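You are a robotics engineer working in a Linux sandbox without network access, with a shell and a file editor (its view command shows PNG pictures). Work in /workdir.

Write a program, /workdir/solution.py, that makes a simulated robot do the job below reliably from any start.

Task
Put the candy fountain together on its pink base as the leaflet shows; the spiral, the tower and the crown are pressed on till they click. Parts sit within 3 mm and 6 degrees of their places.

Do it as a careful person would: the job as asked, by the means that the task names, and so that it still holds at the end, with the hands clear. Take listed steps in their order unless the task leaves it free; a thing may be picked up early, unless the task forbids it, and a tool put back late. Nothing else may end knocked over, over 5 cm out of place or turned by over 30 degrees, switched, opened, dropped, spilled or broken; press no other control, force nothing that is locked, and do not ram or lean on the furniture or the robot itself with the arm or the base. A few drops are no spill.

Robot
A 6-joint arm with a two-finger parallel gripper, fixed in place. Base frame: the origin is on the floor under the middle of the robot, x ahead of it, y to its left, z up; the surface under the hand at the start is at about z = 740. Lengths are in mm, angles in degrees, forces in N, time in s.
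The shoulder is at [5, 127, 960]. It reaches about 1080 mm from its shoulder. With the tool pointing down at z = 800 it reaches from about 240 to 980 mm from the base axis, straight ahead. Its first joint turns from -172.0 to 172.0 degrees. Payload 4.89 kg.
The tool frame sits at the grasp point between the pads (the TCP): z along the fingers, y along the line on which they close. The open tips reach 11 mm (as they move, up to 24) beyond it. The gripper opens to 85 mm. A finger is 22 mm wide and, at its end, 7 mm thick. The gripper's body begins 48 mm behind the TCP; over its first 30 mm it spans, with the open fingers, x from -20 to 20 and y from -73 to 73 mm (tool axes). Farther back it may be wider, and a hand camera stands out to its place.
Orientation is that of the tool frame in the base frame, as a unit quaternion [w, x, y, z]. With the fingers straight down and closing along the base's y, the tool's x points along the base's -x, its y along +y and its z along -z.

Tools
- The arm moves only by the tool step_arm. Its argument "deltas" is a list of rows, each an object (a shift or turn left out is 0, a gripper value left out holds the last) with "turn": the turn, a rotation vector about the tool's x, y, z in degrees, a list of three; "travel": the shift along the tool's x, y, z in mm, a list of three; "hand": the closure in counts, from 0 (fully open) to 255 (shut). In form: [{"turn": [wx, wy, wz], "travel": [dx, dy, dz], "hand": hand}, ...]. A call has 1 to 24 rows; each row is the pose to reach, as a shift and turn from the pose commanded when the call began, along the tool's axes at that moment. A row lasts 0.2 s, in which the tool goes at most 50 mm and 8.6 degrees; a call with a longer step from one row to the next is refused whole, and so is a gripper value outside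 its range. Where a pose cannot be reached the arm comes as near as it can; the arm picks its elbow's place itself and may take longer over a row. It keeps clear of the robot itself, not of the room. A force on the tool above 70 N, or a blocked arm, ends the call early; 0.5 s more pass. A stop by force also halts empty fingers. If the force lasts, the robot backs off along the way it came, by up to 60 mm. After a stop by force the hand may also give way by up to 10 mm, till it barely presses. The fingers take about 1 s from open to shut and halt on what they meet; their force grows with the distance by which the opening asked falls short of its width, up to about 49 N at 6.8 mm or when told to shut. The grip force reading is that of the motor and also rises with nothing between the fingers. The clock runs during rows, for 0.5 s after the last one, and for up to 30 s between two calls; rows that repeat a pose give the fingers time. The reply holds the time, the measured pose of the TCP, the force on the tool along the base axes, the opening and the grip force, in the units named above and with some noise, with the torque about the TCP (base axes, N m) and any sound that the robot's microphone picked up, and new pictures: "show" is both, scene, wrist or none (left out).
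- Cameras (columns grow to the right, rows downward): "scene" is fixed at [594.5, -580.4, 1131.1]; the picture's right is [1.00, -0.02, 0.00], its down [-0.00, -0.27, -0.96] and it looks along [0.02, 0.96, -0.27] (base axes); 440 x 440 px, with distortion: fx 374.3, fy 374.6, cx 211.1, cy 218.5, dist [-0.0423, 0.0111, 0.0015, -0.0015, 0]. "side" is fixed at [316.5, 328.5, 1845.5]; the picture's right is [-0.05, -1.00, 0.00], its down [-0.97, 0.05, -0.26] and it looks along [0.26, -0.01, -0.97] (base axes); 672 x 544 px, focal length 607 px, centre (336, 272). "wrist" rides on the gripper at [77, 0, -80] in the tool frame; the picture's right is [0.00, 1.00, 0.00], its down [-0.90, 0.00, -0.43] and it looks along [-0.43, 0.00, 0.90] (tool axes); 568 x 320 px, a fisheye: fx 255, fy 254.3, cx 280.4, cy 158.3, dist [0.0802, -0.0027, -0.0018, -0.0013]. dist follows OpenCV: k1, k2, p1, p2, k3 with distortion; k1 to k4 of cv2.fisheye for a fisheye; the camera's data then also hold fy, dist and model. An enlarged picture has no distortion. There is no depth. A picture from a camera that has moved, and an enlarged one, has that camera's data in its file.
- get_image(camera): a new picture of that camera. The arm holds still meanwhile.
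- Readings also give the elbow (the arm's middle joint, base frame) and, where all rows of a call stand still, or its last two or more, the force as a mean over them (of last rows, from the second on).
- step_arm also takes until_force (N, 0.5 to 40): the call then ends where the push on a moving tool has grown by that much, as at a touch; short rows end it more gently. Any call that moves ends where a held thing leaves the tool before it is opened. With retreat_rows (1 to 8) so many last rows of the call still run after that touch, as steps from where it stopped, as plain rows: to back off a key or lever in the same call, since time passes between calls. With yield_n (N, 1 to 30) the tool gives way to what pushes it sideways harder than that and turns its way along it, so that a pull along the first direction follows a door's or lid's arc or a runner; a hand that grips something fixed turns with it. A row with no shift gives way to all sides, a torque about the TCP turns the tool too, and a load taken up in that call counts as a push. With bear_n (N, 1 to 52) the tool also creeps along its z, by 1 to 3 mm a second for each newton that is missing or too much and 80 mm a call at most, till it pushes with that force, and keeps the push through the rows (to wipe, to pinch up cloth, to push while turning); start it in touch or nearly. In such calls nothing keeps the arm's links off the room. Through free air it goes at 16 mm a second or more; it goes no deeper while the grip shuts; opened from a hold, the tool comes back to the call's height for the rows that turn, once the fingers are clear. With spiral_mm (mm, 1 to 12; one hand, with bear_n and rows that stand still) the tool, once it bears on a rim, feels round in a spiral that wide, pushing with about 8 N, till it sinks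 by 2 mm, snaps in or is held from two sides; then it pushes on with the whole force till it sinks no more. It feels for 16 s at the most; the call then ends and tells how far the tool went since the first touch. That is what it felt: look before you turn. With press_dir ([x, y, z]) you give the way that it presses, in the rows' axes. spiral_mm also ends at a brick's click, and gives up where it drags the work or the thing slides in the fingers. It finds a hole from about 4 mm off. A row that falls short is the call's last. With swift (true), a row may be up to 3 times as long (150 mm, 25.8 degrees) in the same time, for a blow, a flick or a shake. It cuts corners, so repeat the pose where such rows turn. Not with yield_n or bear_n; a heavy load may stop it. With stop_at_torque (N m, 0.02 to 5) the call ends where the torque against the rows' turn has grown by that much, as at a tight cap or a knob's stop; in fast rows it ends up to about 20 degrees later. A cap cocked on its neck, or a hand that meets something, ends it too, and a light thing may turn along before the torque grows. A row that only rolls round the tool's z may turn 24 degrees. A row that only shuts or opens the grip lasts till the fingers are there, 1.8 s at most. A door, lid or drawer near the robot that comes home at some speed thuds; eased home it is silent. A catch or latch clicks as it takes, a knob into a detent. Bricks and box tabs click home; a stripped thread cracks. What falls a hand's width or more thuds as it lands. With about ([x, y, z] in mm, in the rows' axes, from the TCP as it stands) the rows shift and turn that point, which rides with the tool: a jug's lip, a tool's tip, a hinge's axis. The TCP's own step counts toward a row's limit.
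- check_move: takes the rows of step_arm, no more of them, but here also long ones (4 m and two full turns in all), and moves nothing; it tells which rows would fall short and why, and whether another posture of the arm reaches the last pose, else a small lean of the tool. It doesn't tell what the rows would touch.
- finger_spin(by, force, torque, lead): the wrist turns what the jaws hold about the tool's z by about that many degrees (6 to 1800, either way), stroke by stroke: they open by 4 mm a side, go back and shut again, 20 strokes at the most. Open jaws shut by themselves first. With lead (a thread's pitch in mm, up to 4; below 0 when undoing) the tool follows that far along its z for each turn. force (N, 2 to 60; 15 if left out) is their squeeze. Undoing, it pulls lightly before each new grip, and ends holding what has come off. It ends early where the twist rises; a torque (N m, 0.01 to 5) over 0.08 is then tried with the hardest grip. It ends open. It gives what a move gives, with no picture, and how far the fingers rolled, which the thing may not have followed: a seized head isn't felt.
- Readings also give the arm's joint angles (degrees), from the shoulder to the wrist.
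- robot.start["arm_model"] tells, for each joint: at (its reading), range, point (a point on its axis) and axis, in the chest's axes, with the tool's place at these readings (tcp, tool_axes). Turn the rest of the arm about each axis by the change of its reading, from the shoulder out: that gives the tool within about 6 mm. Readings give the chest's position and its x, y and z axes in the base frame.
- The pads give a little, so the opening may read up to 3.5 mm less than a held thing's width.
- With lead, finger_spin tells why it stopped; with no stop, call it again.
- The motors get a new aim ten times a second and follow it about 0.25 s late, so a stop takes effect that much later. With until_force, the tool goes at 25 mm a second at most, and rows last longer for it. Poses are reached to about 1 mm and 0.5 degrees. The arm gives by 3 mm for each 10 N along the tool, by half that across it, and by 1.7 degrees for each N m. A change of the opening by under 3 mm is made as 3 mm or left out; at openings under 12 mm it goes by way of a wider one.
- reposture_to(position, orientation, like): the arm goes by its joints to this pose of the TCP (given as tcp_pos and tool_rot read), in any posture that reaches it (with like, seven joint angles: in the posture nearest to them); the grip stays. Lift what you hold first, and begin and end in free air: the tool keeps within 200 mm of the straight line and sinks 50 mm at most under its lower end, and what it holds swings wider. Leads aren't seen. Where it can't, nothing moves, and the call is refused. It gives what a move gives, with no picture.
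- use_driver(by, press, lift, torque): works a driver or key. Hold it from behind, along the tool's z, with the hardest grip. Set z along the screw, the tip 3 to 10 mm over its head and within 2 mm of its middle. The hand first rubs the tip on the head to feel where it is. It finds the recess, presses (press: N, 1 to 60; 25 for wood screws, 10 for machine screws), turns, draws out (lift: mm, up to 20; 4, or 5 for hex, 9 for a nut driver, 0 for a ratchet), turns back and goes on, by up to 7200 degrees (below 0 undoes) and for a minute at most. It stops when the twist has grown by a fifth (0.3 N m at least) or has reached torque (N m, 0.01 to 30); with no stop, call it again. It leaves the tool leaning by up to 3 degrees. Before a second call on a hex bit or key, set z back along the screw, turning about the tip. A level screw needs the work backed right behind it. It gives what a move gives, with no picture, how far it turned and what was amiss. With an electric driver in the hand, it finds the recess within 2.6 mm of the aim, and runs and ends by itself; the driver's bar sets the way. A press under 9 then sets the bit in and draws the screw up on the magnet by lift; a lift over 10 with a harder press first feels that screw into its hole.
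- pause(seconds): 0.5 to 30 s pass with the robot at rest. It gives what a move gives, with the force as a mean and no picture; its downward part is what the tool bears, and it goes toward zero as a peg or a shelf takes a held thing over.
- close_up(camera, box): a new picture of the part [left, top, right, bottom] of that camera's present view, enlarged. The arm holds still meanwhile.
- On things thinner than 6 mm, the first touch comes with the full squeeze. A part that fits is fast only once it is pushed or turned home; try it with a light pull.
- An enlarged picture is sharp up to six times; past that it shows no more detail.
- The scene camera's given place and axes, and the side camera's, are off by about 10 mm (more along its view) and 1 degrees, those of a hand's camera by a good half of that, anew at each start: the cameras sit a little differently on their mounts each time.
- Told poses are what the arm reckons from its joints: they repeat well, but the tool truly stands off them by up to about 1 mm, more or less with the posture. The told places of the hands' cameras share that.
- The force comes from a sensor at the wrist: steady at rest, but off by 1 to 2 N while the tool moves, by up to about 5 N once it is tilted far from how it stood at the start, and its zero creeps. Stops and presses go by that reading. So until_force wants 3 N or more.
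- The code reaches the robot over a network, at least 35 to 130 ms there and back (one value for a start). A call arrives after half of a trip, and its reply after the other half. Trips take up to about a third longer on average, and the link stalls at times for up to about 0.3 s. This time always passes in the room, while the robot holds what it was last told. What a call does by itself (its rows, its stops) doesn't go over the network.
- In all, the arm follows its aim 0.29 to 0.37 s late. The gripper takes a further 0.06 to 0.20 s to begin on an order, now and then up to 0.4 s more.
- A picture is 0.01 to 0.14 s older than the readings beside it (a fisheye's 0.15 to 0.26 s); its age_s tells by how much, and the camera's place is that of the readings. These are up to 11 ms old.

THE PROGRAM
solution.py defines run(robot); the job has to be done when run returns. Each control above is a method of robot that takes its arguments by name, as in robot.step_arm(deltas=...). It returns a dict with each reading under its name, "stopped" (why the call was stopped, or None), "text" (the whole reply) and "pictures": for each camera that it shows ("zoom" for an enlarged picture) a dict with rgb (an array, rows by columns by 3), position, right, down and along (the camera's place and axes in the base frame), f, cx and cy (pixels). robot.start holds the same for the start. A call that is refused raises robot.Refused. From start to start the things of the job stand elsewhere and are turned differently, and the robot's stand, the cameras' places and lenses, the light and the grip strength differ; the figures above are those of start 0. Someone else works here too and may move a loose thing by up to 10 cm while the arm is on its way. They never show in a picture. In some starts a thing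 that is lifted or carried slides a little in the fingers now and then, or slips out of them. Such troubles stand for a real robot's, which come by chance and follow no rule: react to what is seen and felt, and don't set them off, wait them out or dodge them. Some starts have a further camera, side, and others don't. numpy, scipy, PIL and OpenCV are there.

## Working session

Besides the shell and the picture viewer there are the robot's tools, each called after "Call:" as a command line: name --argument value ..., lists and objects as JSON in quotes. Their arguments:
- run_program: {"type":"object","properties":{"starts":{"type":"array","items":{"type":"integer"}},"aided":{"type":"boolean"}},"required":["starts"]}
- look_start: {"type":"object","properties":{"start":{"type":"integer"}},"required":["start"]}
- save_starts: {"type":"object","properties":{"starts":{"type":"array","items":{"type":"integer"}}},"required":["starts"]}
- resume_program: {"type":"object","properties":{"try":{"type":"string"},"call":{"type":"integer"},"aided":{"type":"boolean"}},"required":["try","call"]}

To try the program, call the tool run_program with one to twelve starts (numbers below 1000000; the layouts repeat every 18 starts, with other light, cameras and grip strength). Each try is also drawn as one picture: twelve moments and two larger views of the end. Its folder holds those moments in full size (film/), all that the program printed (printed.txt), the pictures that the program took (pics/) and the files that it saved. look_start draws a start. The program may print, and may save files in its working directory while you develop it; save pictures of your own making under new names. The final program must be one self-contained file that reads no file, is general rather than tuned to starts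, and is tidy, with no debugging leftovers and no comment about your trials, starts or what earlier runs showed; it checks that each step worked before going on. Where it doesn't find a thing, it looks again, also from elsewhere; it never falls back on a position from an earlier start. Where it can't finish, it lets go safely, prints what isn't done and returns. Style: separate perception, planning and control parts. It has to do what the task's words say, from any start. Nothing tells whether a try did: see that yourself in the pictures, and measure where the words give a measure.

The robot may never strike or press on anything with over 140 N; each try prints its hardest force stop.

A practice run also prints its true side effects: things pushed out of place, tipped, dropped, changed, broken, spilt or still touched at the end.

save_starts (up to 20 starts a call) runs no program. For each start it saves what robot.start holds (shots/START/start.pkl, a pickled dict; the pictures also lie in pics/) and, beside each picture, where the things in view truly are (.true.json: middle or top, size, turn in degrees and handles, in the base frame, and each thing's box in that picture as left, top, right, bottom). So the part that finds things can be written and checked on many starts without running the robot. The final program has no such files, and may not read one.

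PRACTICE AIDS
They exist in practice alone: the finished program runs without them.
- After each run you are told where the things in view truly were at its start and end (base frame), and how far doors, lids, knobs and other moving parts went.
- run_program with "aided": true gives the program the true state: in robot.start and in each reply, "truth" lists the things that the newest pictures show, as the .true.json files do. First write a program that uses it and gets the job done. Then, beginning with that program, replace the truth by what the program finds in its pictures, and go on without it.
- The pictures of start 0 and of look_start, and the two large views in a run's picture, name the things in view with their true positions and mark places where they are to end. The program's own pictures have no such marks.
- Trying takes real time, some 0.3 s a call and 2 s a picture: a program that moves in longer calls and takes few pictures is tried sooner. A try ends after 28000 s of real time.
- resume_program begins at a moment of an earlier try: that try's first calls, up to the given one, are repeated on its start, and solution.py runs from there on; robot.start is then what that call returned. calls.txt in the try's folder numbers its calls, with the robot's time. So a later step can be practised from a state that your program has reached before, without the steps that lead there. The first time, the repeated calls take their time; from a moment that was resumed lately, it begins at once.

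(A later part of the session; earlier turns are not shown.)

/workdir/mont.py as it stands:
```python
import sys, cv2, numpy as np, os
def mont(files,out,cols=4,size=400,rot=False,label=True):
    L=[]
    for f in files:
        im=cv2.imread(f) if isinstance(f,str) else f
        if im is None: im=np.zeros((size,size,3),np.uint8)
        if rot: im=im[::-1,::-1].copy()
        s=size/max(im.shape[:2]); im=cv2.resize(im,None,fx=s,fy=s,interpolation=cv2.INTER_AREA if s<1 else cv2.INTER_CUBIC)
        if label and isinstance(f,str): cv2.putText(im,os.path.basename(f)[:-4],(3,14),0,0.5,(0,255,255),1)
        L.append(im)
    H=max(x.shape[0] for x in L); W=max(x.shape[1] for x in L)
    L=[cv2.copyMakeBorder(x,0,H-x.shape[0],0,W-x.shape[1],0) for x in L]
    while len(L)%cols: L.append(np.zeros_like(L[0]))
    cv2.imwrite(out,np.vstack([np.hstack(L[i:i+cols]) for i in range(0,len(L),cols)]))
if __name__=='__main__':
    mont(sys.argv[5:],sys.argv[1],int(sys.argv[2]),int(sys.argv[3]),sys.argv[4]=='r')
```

```bash
cd /workdir && cut -c1-210 runs/018_start0/log.txt | sed -n 200,420p | grep -v "arm [0-9]* \[" ; python3 -c "
from mont import mont
mont(['runs/018_start0/map02.png','runs/018_start0/map17.png'],'view/a.png',2,560)
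"
```

```text
[315   544s]    arm {'until_force': 4.0} [ 585.5  384.5 1014.5] F [ 0.4 -0.1 -0.8] o 31.6 
[316   550s]    arm {'until_force': 4.0} [586.2 383.6 955. ] F [ 0.  -0.3 -0.5] o 31.6 
[317   553s]    arm {'until_force': 4.0} [585.4 384.9 928.1] F [0.8 0.  1. ] o 31.6 stopped in row 13: TOUCH
[318   556s]    arm {'bear_n': 26.0} [585.4 384.6 926.9] F [-3.8 -2.6 24. ] o 31.6 heard: snap
[323   563s] inspect tower
[326   566s]   v79 group m=0.78 n=171 shift [-0.7  0.5 -0.1]
[327   566s]   v80 fit_on_axis tower m=0.70 n=278 [586.8 385.5 794.5] tilt 0.2 off [ 0.8  0.4 -1.6] err [ 0.6  0.4 -0.5] tt 0
[327   566s] do large tier
[327   566s] locate large tier
[329   569s]   v81 fit_resting large tier m=0.73 n=105 [744.6 261.3 740.7] tilt 0.2  err [-0.4  0.3  0.8] tt 0
[329   569s] take large tier
[329   569s]   grasp (51, 0, array([744.5, 261.2, 786.9]), array([10.4, -0.2, 90. ,  0.5])) 0.1s
[332   572s]   v82 fit_resting large tier m=0.74 n=105 [744.8 261.3 740.7] tilt 0.1  err [-0.2  0.3  0.8] tt 0
[336   579s]    arm {'until_force': 4.0} [744.6 261.2 787.4] F [-0.4  0.3  0.2] o 63.2 
[341   587s] put_on large tier
[344   592s]   v83 fit_held large tier m=0.75 n=94 [587.1 384.5 943.4] tilt 0.3 slid [ 0.1 -0.4  0. ] 0.1deg err [ 0.1 -0.5  0.5] tt 0
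[345   592s]   v84 group m=0.91 n=87 shift [ 0.6 -0.2 -0.2]
[349   601s]    arm {'until_force': 4.0} [587.1 385.  930.9] F [-0.5  0.1 -0.3] o 51.3 
[350   605s]    arm {'until_force': 4.0} [587.4 386.  889.3] F [0.1 0.4 0.6] o 51.3 stopped in row 19: TOUCH
[352   606s]   v85 fit_held large tier m=0.76 n=56 [582.9 382.9 850.7] tilt 9.7 slid [-0.5  0.1 -0.1] 9.8deg err [-0.7  0.2  0.6] tt 9
[353   606s]   v86 group m=0.78 n=218 shift [0.2 0.2 0. ]
[357   612s]    arm {'until_force': 4.0} [586.  384.9 893.3] F [-1.9  0.  -0.8] o 51.3 stopped in row 4: TOUCH
[359   613s]   v87 fit_held large tier m=0.69 n=58 [582.2 382.9 855.3] tilt 13.8 slid [-0.9 -0.2  0.2] 13.9deg err [-0.3 -0.6  1. ] tt 14
[360   613s]   v88 group m=0.73 n=189 shift [ 0.2 -0.1  0.3]
[364   619s]    arm {'until_force': 4.0} [580.6 382.4 889.4] F [-1.1 -0.5 -0.7] o 51.3 stopped in row 7: TOUCH
[365   628s]    arm {'bear_n': 8.0, 'spiral_mm': 3} [576.5 379.5 871. ] F [0.8 0.1 0.4] o 50.7 the tool went since the first touch: [-3.9, -2.9, -2.8]|stopped in row 12: it sank and bears again, or is held from
[365   628s] !! SETBACK in put_on stopped in row 12: it sank and bears again, or is held from two sides; the commanded pose is now the measured one
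[365   628s] recover large tier
[366   632s] set_down large tier
[368   647s]   v89 fit_held large tier m=0.90 n=95 [430.1 310.8 765.7] tilt 0.4 slid [-0.3  0.2  0.3] 0.2deg err [ 0.1 -0.2 -0.2] tt 0
[372   654s]    arm {'until_force': 4.0} [422.9 309.1 785.9] F [-0.2 -0.3  0.1] o 50.7 stopped in row 13: TOUCH
[374   658s] locate large tier
[377   661s]   v90 fit_resting large tier m=0.81 n=105 [429.7 311.3 740.7] tilt 0.1  err [-0.3  0.3  0.8] tt 0
[377   661s] take large tier
[377   661s]   grasp (51, 0, array([429.7, 311.3, 786.9]), array([24. , -0.1, 90. , -4.1])) 0.2s
[380   665s]   v91 fit_resting large tier m=0.79 n=105 [430.3 311.2 740.4] tilt 0.0  err [0.3 0.2 0.5] tt 0
[384   672s]    arm {'until_force': 4.0} [430.1 311.  786.3] F [-0.3  0.   0.7] o 63.2 
[389   680s] put_on large tier
[392   684s]   v92 fit_held large tier m=0.73 n=91 [588.5 385.2 942.9] tilt 0.1 slid [ 0.3 -0.2 -0.1] 0.0deg err [-0.5  0.2  0. ] tt 0
[393   684s]   v93 group m=0.97 n=75 shift [-1.9 -2.1 -0.1]
[395   691s]    arm {'until_force': 4.0} [586.2 383.5 930.5] F [0.  0.4 0. ] o 50.7 
[396   695s]    arm {'until_force': 4.0} [585.6 383.5 886.5] F [-0.8  0.   0.1] o 50.7 
[398   700s] inspect large tier
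[401   702s]   v94 group m=0.74 n=317 shift [ 0.3  0.2 -0.1]
[402   702s]   v95 fit_on_axis large tier m=0.63 n=62 [584.7 382.1 826.5] tilt 0.4 off [-1.5 -1.3 -1.2] err [-0.4 -0.8  1.6] tt 0
[402   702s] do medium tier
[402   702s] locate medium tier
[404   706s]   v96 fit_resting medium tier m=0.76 n=91 [672.6 108.7 740.6] tilt 0.1  err [ 0.5 -0.3  1.1] tt 0
[404   706s] take medium tier
[404   706s]   grasp (45, 0, array([672.5, 108.7, 783.7]), array([-2.4, -0.1, 90. , -2.2])) 0.1s
[407   709s]   v97 fit_resting medium tier m=0.75 n=91 [672.7 108.9 740.3] tilt 0.1  err [ 0.7 -0.1  0.8] tt 0
[411   716s]    arm {'until_force': 4.0} [672.8 108.6 783.4] F [ 0.1 -0.5  0.1] o 57.1 
[416   723s] put_on medium tier
[417   725s] !! SETBACK in put_on stopped in row 4: the held thing left the tool; the commanded pose is now the measured one
[417   725s] recover medium tier
[418   726s] locate medium tier
[421   729s]   v98 fit_resting medium tier m=0.06 n=91 [647.3 175.4 738.7] tilt 0.1  err [-16.7  40.4  -0.8] tt 0
[421   729s] scan [649.1 184.3 755. ]
[423   731s]   v99 spot medium tier m=0.87 n=91 [664.5 135.4 739. ] tilt 0
[424   731s]   v100 fit_resting medium tier m=0.76 n=91 [663.9 135.4 740.2] tilt 0.3  err [-0.2  0.5  0.7] tt 0
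[424   731s] take medium tier
[424   731s]   grasp (45, 0, array([663.7, 135.5, 783.3]), array([ 0.2, -0.2, 90.1,  0.2])) 0.1s
[427   735s]   v101 fit_resting medium tier m=0.75 n=91 [663.8 135.2 740.6] tilt 0.1  err [-0.2  0.2  1.1] tt 0
[431   742s]    arm {'until_force': 4.0} [663.6 135.5 783.4] F [ 0.  -0.2  0.5] o 57.1 
[436   749s] put_on medium tier
[439   755s]   v102 fit_held medium tier m=0.78 n=81 [585.6 381.4 943.5] tilt 0.4 slid [ 0.2 -1.   0.3] 0.1deg err [-0.4  0.4 -0. ] tt 0
[440   755s]   v103 group m=0.92 n=91 shift [ 0.1 -0.  -0.2]
[444   764s]    arm {'until_force': 4.0} [587.  384.5 927.1] F [0.1 0.1 0.3] o 44.9 
[445   767s]    arm {'until_force': 4.0} [587.1 383.8 898.1] F [-1.3  0.   0.6] o 44.9 stopped in row 14: TOUCH
[446   770s]    arm {'bear_n': 4.0} [587.2 383.8 898. ] F [-1.2 -0.2  5.1] o 44.9 
[449   776s] inspect medium tier
[452   779s]   v104 group m=0.75 n=296 shift [-0.2 -0.   0.1]
[453   779s]   v105 fit_on_axis medium tier m=0.59 n=53 [585.9 383.2 853.9] tilt 0.4 off [-0.2 -0.3 -1. ] err [ 0.   0.2 -0.6] tt 0
[453   779s] do small tier
[453   779s] locate small tier
[455   783s]   v106 fit_resting small tier m=0.83 n=79 [840.2 119.8 740.3] tilt 0.1  err [ 0.2 -0.2  0.3] tt 0
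[455   783s] take small tier
[455   783s]   grasp (39, 0, array([840.3, 119.8, 781.3]), array([-1. ,  0.1, 90. , -0.8])) 0.1s
[458   786s]   v107 fit_resting small tier m=0.87 n=79 [840.3 119.6 740.4] tilt 0.1  err [ 0.3 -0.4  0.4] tt 0
[462   794s]    arm {'until_force': 4.0} [840.8 119.1 781.9] F [0.3 0.9 0.8] o 51.3 
[467   800s] put_on small tier
[468   803s] !! SETBACK in put_on stopped in row 9: the held thing left the tool; the commanded pose is now the measured one
[468   803s] recover small tier
[469   805s] locate small tier
[472   808s]   v108 fit_resting small tier m=0.82 n=79 [702.9 259.4 740.3] tilt 0.1  err [-0.1  0.3  0.3] tt 0
[472   808s] take small tier
[472   808s]   grasp (39, 0, array([702.9, 259.3, 781.3]), array([10.8, -0.1, 90. ,  1. ])) 0.2s
[475   811s]   v109 fit_resting small tier m=0.85 n=79 [703.3 259.1 740.3] tilt 0.1  err [0.3 0.1 0.3] tt 0
[479   818s]    arm {'until_force': 4.0} [703.4 259.2 781. ] F [-0.1  0.2  0.9] o 50.7 
[484   825s] put_on small tier
[487   830s]   v110 fit_held small tier m=0.83 n=70 [586.4 382.4 943.4] tilt 0.2 slid [ 0.2 -1.3  0. ] 0.1deg err [-0.6  0.4  0.4] tt 0
[488   830s]   v111 group m=0.86 n=123 shift [ 0.5 -0.1 -0.2]
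[492   838s]    arm {'until_force': 4.0} [586.9 383.9 948.7] F [ 0.3 -0.2 -0.6] o 38.8 stopped in row 17: TOUCH
[494   839s]   v112 fit_held small tier m=0.88 n=69 [586.6 383.1 915.5] tilt 0.7 slid [-0.2  0.1  0.3] 1.0deg err [0.7 0.2 0.5] tt 1
[495   839s]   v113 group m=0.80 n=154 shift [0.3 0.1 0.1]
[499   844s]    arm {'until_force': 4.0} [587.2 384.4 948. ] F [-0.2  1.  -0.8] o 38.8 stopped in row 6: TOUCH
[501   846s]   v114 fit_held small tier m=0.88 n=70 [586.6 383.5 914.5] tilt 2.0 slid [-0.4  0.3  0.2] 2.0deg err [ 0.  -0.3 -0.5] tt 2
[502   846s]   v115 group m=0.83 n=154 shift [ 0.6  0.4 -0.4]
[506   853s]    arm {'until_force': 4.0} [586.7 384.1 922.8] F [-0.3  0.5  0.3] o 38.8 stopped in row 16: TOUCH
[507   856s]    arm {'bear_n': 4.0} [586.6 384.  922.6] F [-1.1  0.5  4.2] o 38.8 
[510   861s] inspect small tier
[513   864s]   v116 group m=0.75 n=243 shift [-0.2  0.2  0.4]
[514   864s]   v117 fit_on_axis small tier m=0.68 n=48 [586.9 384.4 880.4] tilt 0.6 off [-0.3  0.4 -1.3] err [ 0.1  0.4 -0.6] tt 0
[514   864s] do guide
[514   864s] locate guide
[516   868s]   v118 fit_resting guide m=0.89 n=104 [852.7 309.7 739.9] tilt 0.1  err [-0.3  0.7 -0.1] tt 0
[516   868s] take guide
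[516   868s]   grasp (32, 0, array([852.8, 309.6, 772.1]), array([12.3,  0. , 89.9,  2.1])) 0.1s
[519   871s]   v119 fit_resting guide m=0.88 n=104 [852.8 309.4 739.9] tilt 0.1  err [-0.2  0.4 -0.1] tt 0
[523   878s]    arm {'until_force': 4.0} [851.8 309.4 772.4] F [0.4 0.1 0.2] o 46.2 
[528   885s] put_on guide
[529   887s]   route 8 nodes 0.0s min ease/gap/low [55.3 12.  74.8] to [587.1 383.8 975.6]
[531   890s]   v120 fit_held guide m=0.81 n=87 [587.4 383.3 943.1] tilt 0.2 slid [ 0.1 -0.6 -0.1] 0.0deg err [0.4 0.3 0.1] tt 0
[532   890s]   v121 group m=0.78 n=263 shift [ 0.2 -0.3 -0. ]
[536   896s]    arm {'until_force': 4.0} [586.4 383.9 953.6] F [-0.1  0.1  0.4] o 31.3 stopped in row 12: TOUCH
[538   898s]   v122 fit_held guide m=0.81 n=87 [586.5 384.  929.4] tilt 0.3 slid [ 0.   0.2 -0.1] 0.1deg err [-0.5  0.1  0.4] tt 0
[539   898s]   v123 group m=0.78 n=217 shift [0.  0.1 0.1]
[543   903s]    arm {'until_force': 4.0} [587.  383.3 954.5] F [ 0.2  0.3 -0.1] o 31.3 stopped in row 5: TOUCH
[545   904s]   v124 fit_held guide m=0.81 n=87 [587.1 384.2 929.4] tilt 0.1 slid [-0.1 -0.1  0.1] 0.1deg err [0.1 0.2 0.4] tt 0
[546   904s]   v125 group m=0.78 n=219 shift [ 0.   0.1 -0.1]
[550   910s]    arm {'until_force': 4.0} [587.  383.7 954.8] F [-0.3  0.   0.2] o 31.3 stopped in row 5: TOUCH
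[551   927s]    arm {'bear_n': 8.0, 'spiral_mm': 3} [587.3 382.7 948.4] F [-2.9  4.2  7.1] o 31.3 the tool went since the first touch: [0.8, -1.2, -0.2]
[555   932s]    arm {'until_force': 4.0} [586.9 382.7 948.3] F [-3.3  2.6  2.5] o 31.3 
[556   935s]    arm {'bear_n': 5.0} [587.  382.7 948.3] F [-3.9  2.5  4.9] o 31.3 
[559   940s] inspect guide
[562   943s]   v126 group m=0.83 n=216 shift [ 0.1 -0.6  0.5]
[563   943s]   v127 fit_on_axis guide m=0.87 n=106 [587.2 382.7 916.4] tilt 0.1 off [-0.4 -0.7 -0.8] err [ 0.2 -0.3  0.4] tt 0
[563   943s] do crown
[563   943s] locate crown
[565   948s]   v128 fit_resting crown m=0.87 n=178 [936.6 165.4 740.6] tilt 0.1  err [0.7 0.4 0.3] tt 0
[565   948s] take crown
[565   948s]   grasp (54, 0, array([936.7, 165.5, 780. ]), array([ 2.1,  0. , 90.1,  2.4])) 0.1s
[568   951s]   v129 fit_resting crown m=0.82 n=178 [936.7 165.  740.9] tilt 0.1  err [0.7 0.  0.6] tt 0
[572   958s]    arm {'until_force': 4.0} [936.8 165.4 780.1] F [0.2 0.9 0. ] o 68.0 
[577   966s] put_on crown
[578   969s]   route 9 nodes 0.0s min ease/gap/low [54.8 12.  75. ] to [587.3 383.9 984.6]
[580   971s]   v130 fit_held crown m=0.81 n=151 [587.  383.5 944.3] tilt 0.2 slid [0.1 0.1 0.5] 0.2deg err [ 0.   0.5 -0.1] tt 0
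[581   971s]   v131 group m=0.85 n=215 shift [ 0.   0.2 -0.4]
[585   978s]    arm {'until_force': 4.0} [587.1 384.3 956.7] F [-0.3  0.5  0.9] o 53.7 stopped in row 14: TOUCH
[586   982s]    arm {'bear_n': 6.0} [587.3 384.2 956.5] F [-1.3  0.2  4.8] o 53.7 
[590   987s] inspect crown
[593   990s]   v132 group m=0.79 n=210 shift [-0.3 -0.1  0.4]
[594   990s]   v133 fit_on_axis crown m=0.83 n=178 [587.2 383.4 915.7] tilt 0.1 off [-0.1 -0.2  1.4] err [0.2 0.4 0.3] tt 0
[594   990s] press_home crown
[595   992s]   route 3 nodes 0.0s min ease/gap/low [ 55.   12.1 216.1] to [587.2 383.5 981.1]
[600  1000s]    arm {'until_force': 4.0} [587.2 383.3 961.8] F [-1.1  0.8  0.1] o 14.3 stopped in row 13: TOUCH
[601  1003s]    arm {'bear_n': 15} [587.4 383.8 961.2] F [-2.9  0.1 14.7] o 14.3 
[602  1006s]    arm {'bear_n': 24} [587.5 383.9 961. ] F [-4.3 -0.7 23.3] o 14.3 
[603  1010s]    arm {'bear_n': 32} [587.1 383.5 960.1] F [-7.9 -2.  32.1] o 15.0 heard: snap
[608  1016s] inspect crown
[611  1019s]   v134 group m=0.79 n=210 shift [ 0.3 -0.  -0.1]
[612  1019s]   v135 fit_on_axis crown m=0.84 n=178 [587.  383.2 914.9] tilt 0.0 off [-0.6 -0.3  0.7] err [0.  0.2 0.5] tt 0
[612  1019s] real time 1704 cpu 79 views 135
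```

View /workdir/view/a.png

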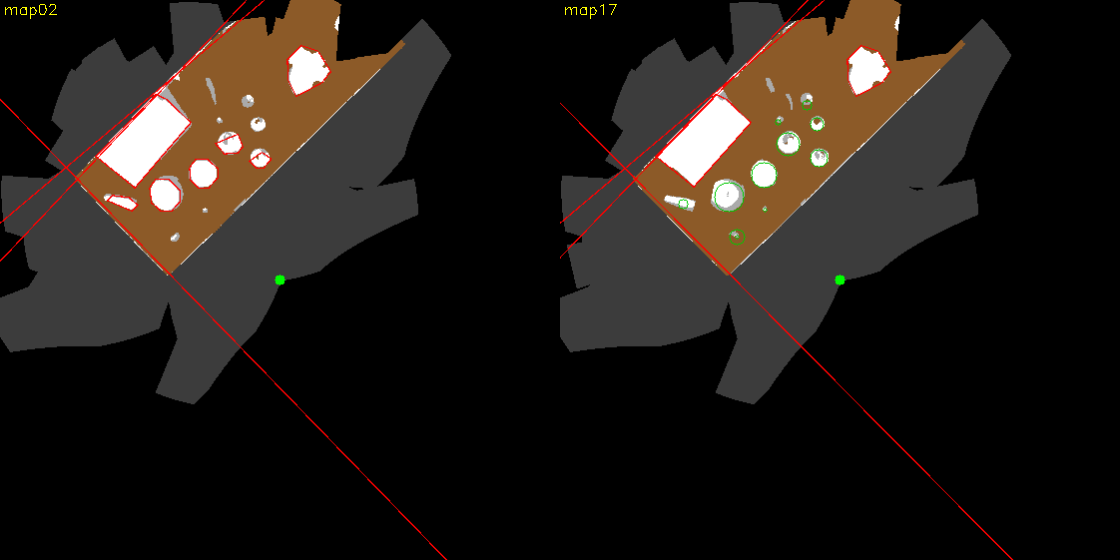

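View /workdir/runs/018_start0/film.png

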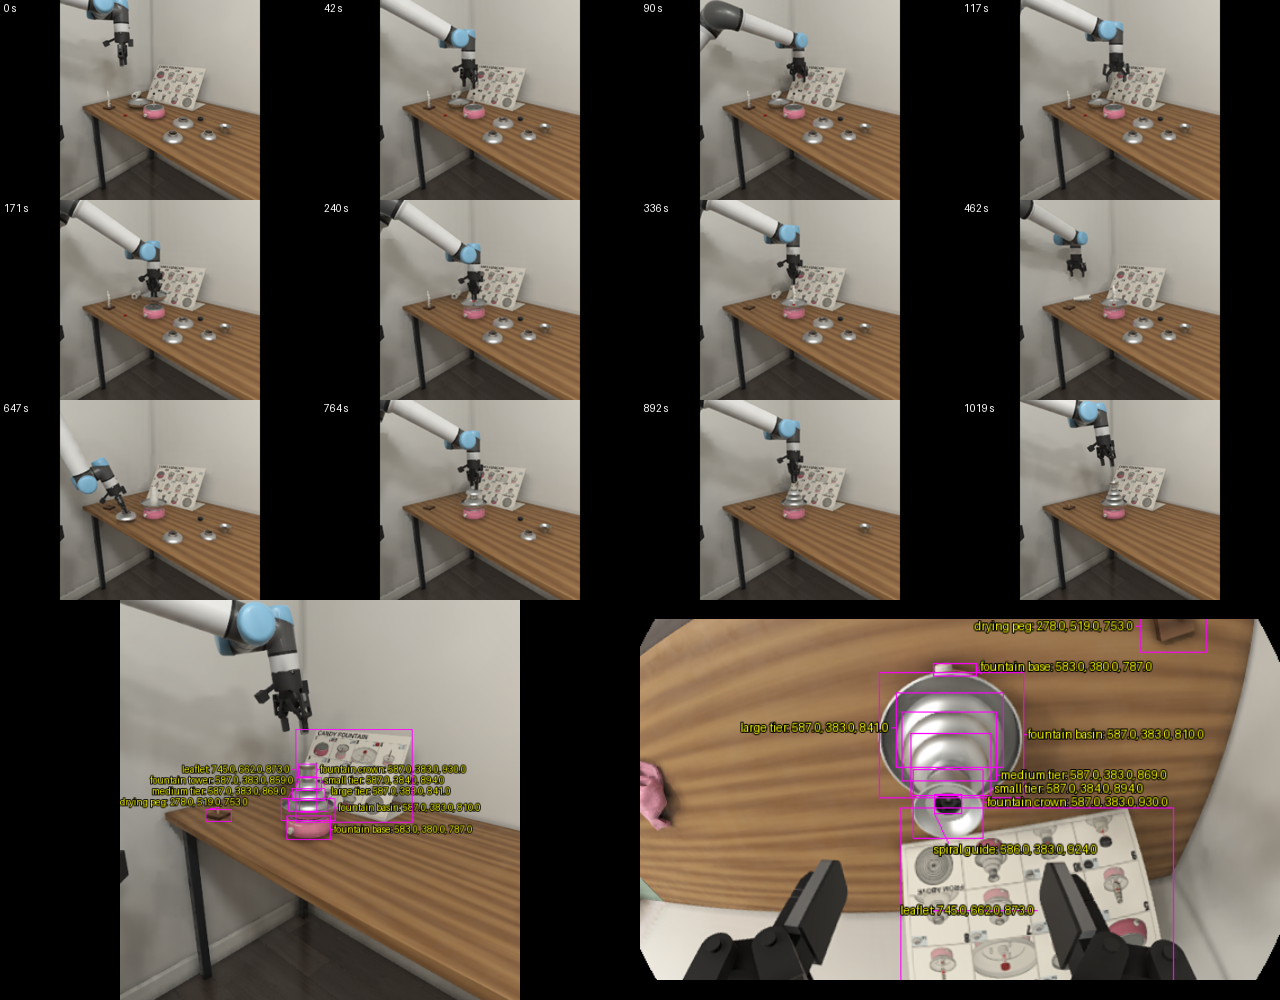

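```bash
cd /workdir && cat x_track.py && cut -c1-160 runs/019_start0/printed.txt | head -90; cat runs/019_start0/calls.txt | tail -3 | cut -c1-300
```

```text
import time
np.set_printoptions(precision=2,suppress=True)
def run(robot):
    arm=Arm(robot); cmd=arm.tool
    def mv(goal,n,tag,rest=1,**kw):
        nonlocal cmd
        path=subdivided([cmd,goal],max(np.linalg.norm(goal.p-cmd.p)/n,1e-3)*1.001,6.5)[1:]; path+=path[-1:]*rest
        rows=[{"travel":cmd.local(f.p).tolist(),"turn":rotation_between(cmd.R,f.R).tolist()} for f in path]
        t=time.time(); arm.send(rows,**kw); cmd=goal
        print(tag,len(rows),arm.tool.p-cmd.p,cmd.R@rotation_between(cmd.R,arm.tool.R),round(time.time()-t,1))
    mv(Frame(np.array([586,384,1000.]),tool_down(35)),8,'go')
    for i in range(4): mv(cmd,1,'still')
    for i in range(2):
        r=robot.pause(seconds=1); arm.note(r); print('pause',arm.tool.p-cmd.p)
    for i in range(4): mv(cmd.shifted(0.3*X),1,'x.3')
    for i in range(4): mv(cmd.shifted(-0.3*X),1,'-x.3')
    for i in range(6): mv(cmd.shifted(-15*UP),6,'down',until_force=4)
    for i in range(3): mv(cmd.shifted(30*UP),6,'up')
    for i in range(6): mv(cmd.shifted(-15*UP),6,'down')
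    for i in range(3): mv(cmd.shifted(30*UP),22,'up')
    t=time.time(); arm.wide_view(); print('wide',time.time()-t)
    t=time.time(); arm.view_of(np.array([586,384,800.]),60); print('zoom',time.time()-t)
go 9 [ 0.6  0.  -0.2] [0.22 0.07 0.17] 1.7
still 2 [ 0.5 -0.1 -0.2] [0.22 0.07 0.17] 0.8
still 2 [ 0.5 -0.1 -0.2] [0.22 0.07 0.17] 0.8
still 2 [ 0.5 -0.1 -0.2] [0.22 0.07 0.17] 0.8
still 2 [ 0.5 -0.1 -0.2] [0.22 0.07 0.17] 0.9
pause [ 0.5 -0.1 -0.2]
pause [ 0.5 -0.1 -0.2]
x.3 2 [ 0.2 -0.1 -0.2] [0.22 0.07 0.17] 0.8
x.3 2 [-0.1 -0.1 -0.2] [0.22 0.07 0.17] 1.0
x.3 2 [ 0.8 -0.1 -0.1] [0.22 0.07 0.17] 0.7
x.3 2 [ 0.5  0.  -0.1] [0.22 0.07 0.17] 0.8
-x.3 2 [ 0.8  0.  -0.1] [0.22 0.07 0.17] 0.8
-x.3 2 [ 1.1  0.  -0.1] [0.22 0.07 0.17] 0.8
-x.3 2 [ 0.3 -0.2  0. ] [0.22 0.07 0.17] 1.0
-x.3 2 [ 0.6 -0.2  0. ] [0.22 0.07 0.17] 0.8
down 7 [ 0.8 -0.1 -0.2] [0.22 0.07 0.17] 1.4
down 7 [ 0.7 -0.2  0.2] [0.22 0.07 0.17] 1.6
down 7 [0.8 0.  0.5] [0.22 0.07 0.17] 1.7
down 7 [ 0.6 -0.2  0.5] [0.22 0.07 0.17] 1.4
down 7 [0.8 0.1 0.2] [0.22 0.07 0.17] 1.5
down 7 [ 0.4 -0.1  0.1] [0.22 0.07 0.17] 1.7
up 7 [0.5 0.1 0. ] [0.22 0.07 0.17] 1.4
up 7 [0.4 0.  0. ] [0.22 0.07 0.17] 1.5
up 7 [ 0.3 -0.1 -0.1] [0.22 0.07 0.17] 1.7
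down 7 [ 0.4  0.2 -0.2] [0.22 0.07 0.17] 1.3
down 7 [0.4 0.  0.4] [0.22 0.07 0.17] 1.4
down 7 [0.3 0.1 0.5] [0.22 0.07 0.17] 1.7
down 7 [0.  0.  0.7] [0.22 0.07 0.17] 1.4
down 7 [0.6 0.2 0.3] [0.22 0.07 0.17] 1.5
down 7 [ 0.3 -0.2  0. ] [0.22 0.07 0.17] 1.7
up 23 [0.2 0.  0.2] [0.22 0.07 0.17] 3.5
up 23 [0.1 0.3 0. ] [0.22 0.07 0.17] 3.8
up 23 [0.6 0.  0.1] [0.22 0.07 0.17] 3.7
wide 0.8622868061065674
zoom 0.6288115978240967
34 65.7 s step_arm
35 65.8 s get_image
36 65.9 s close_up
```

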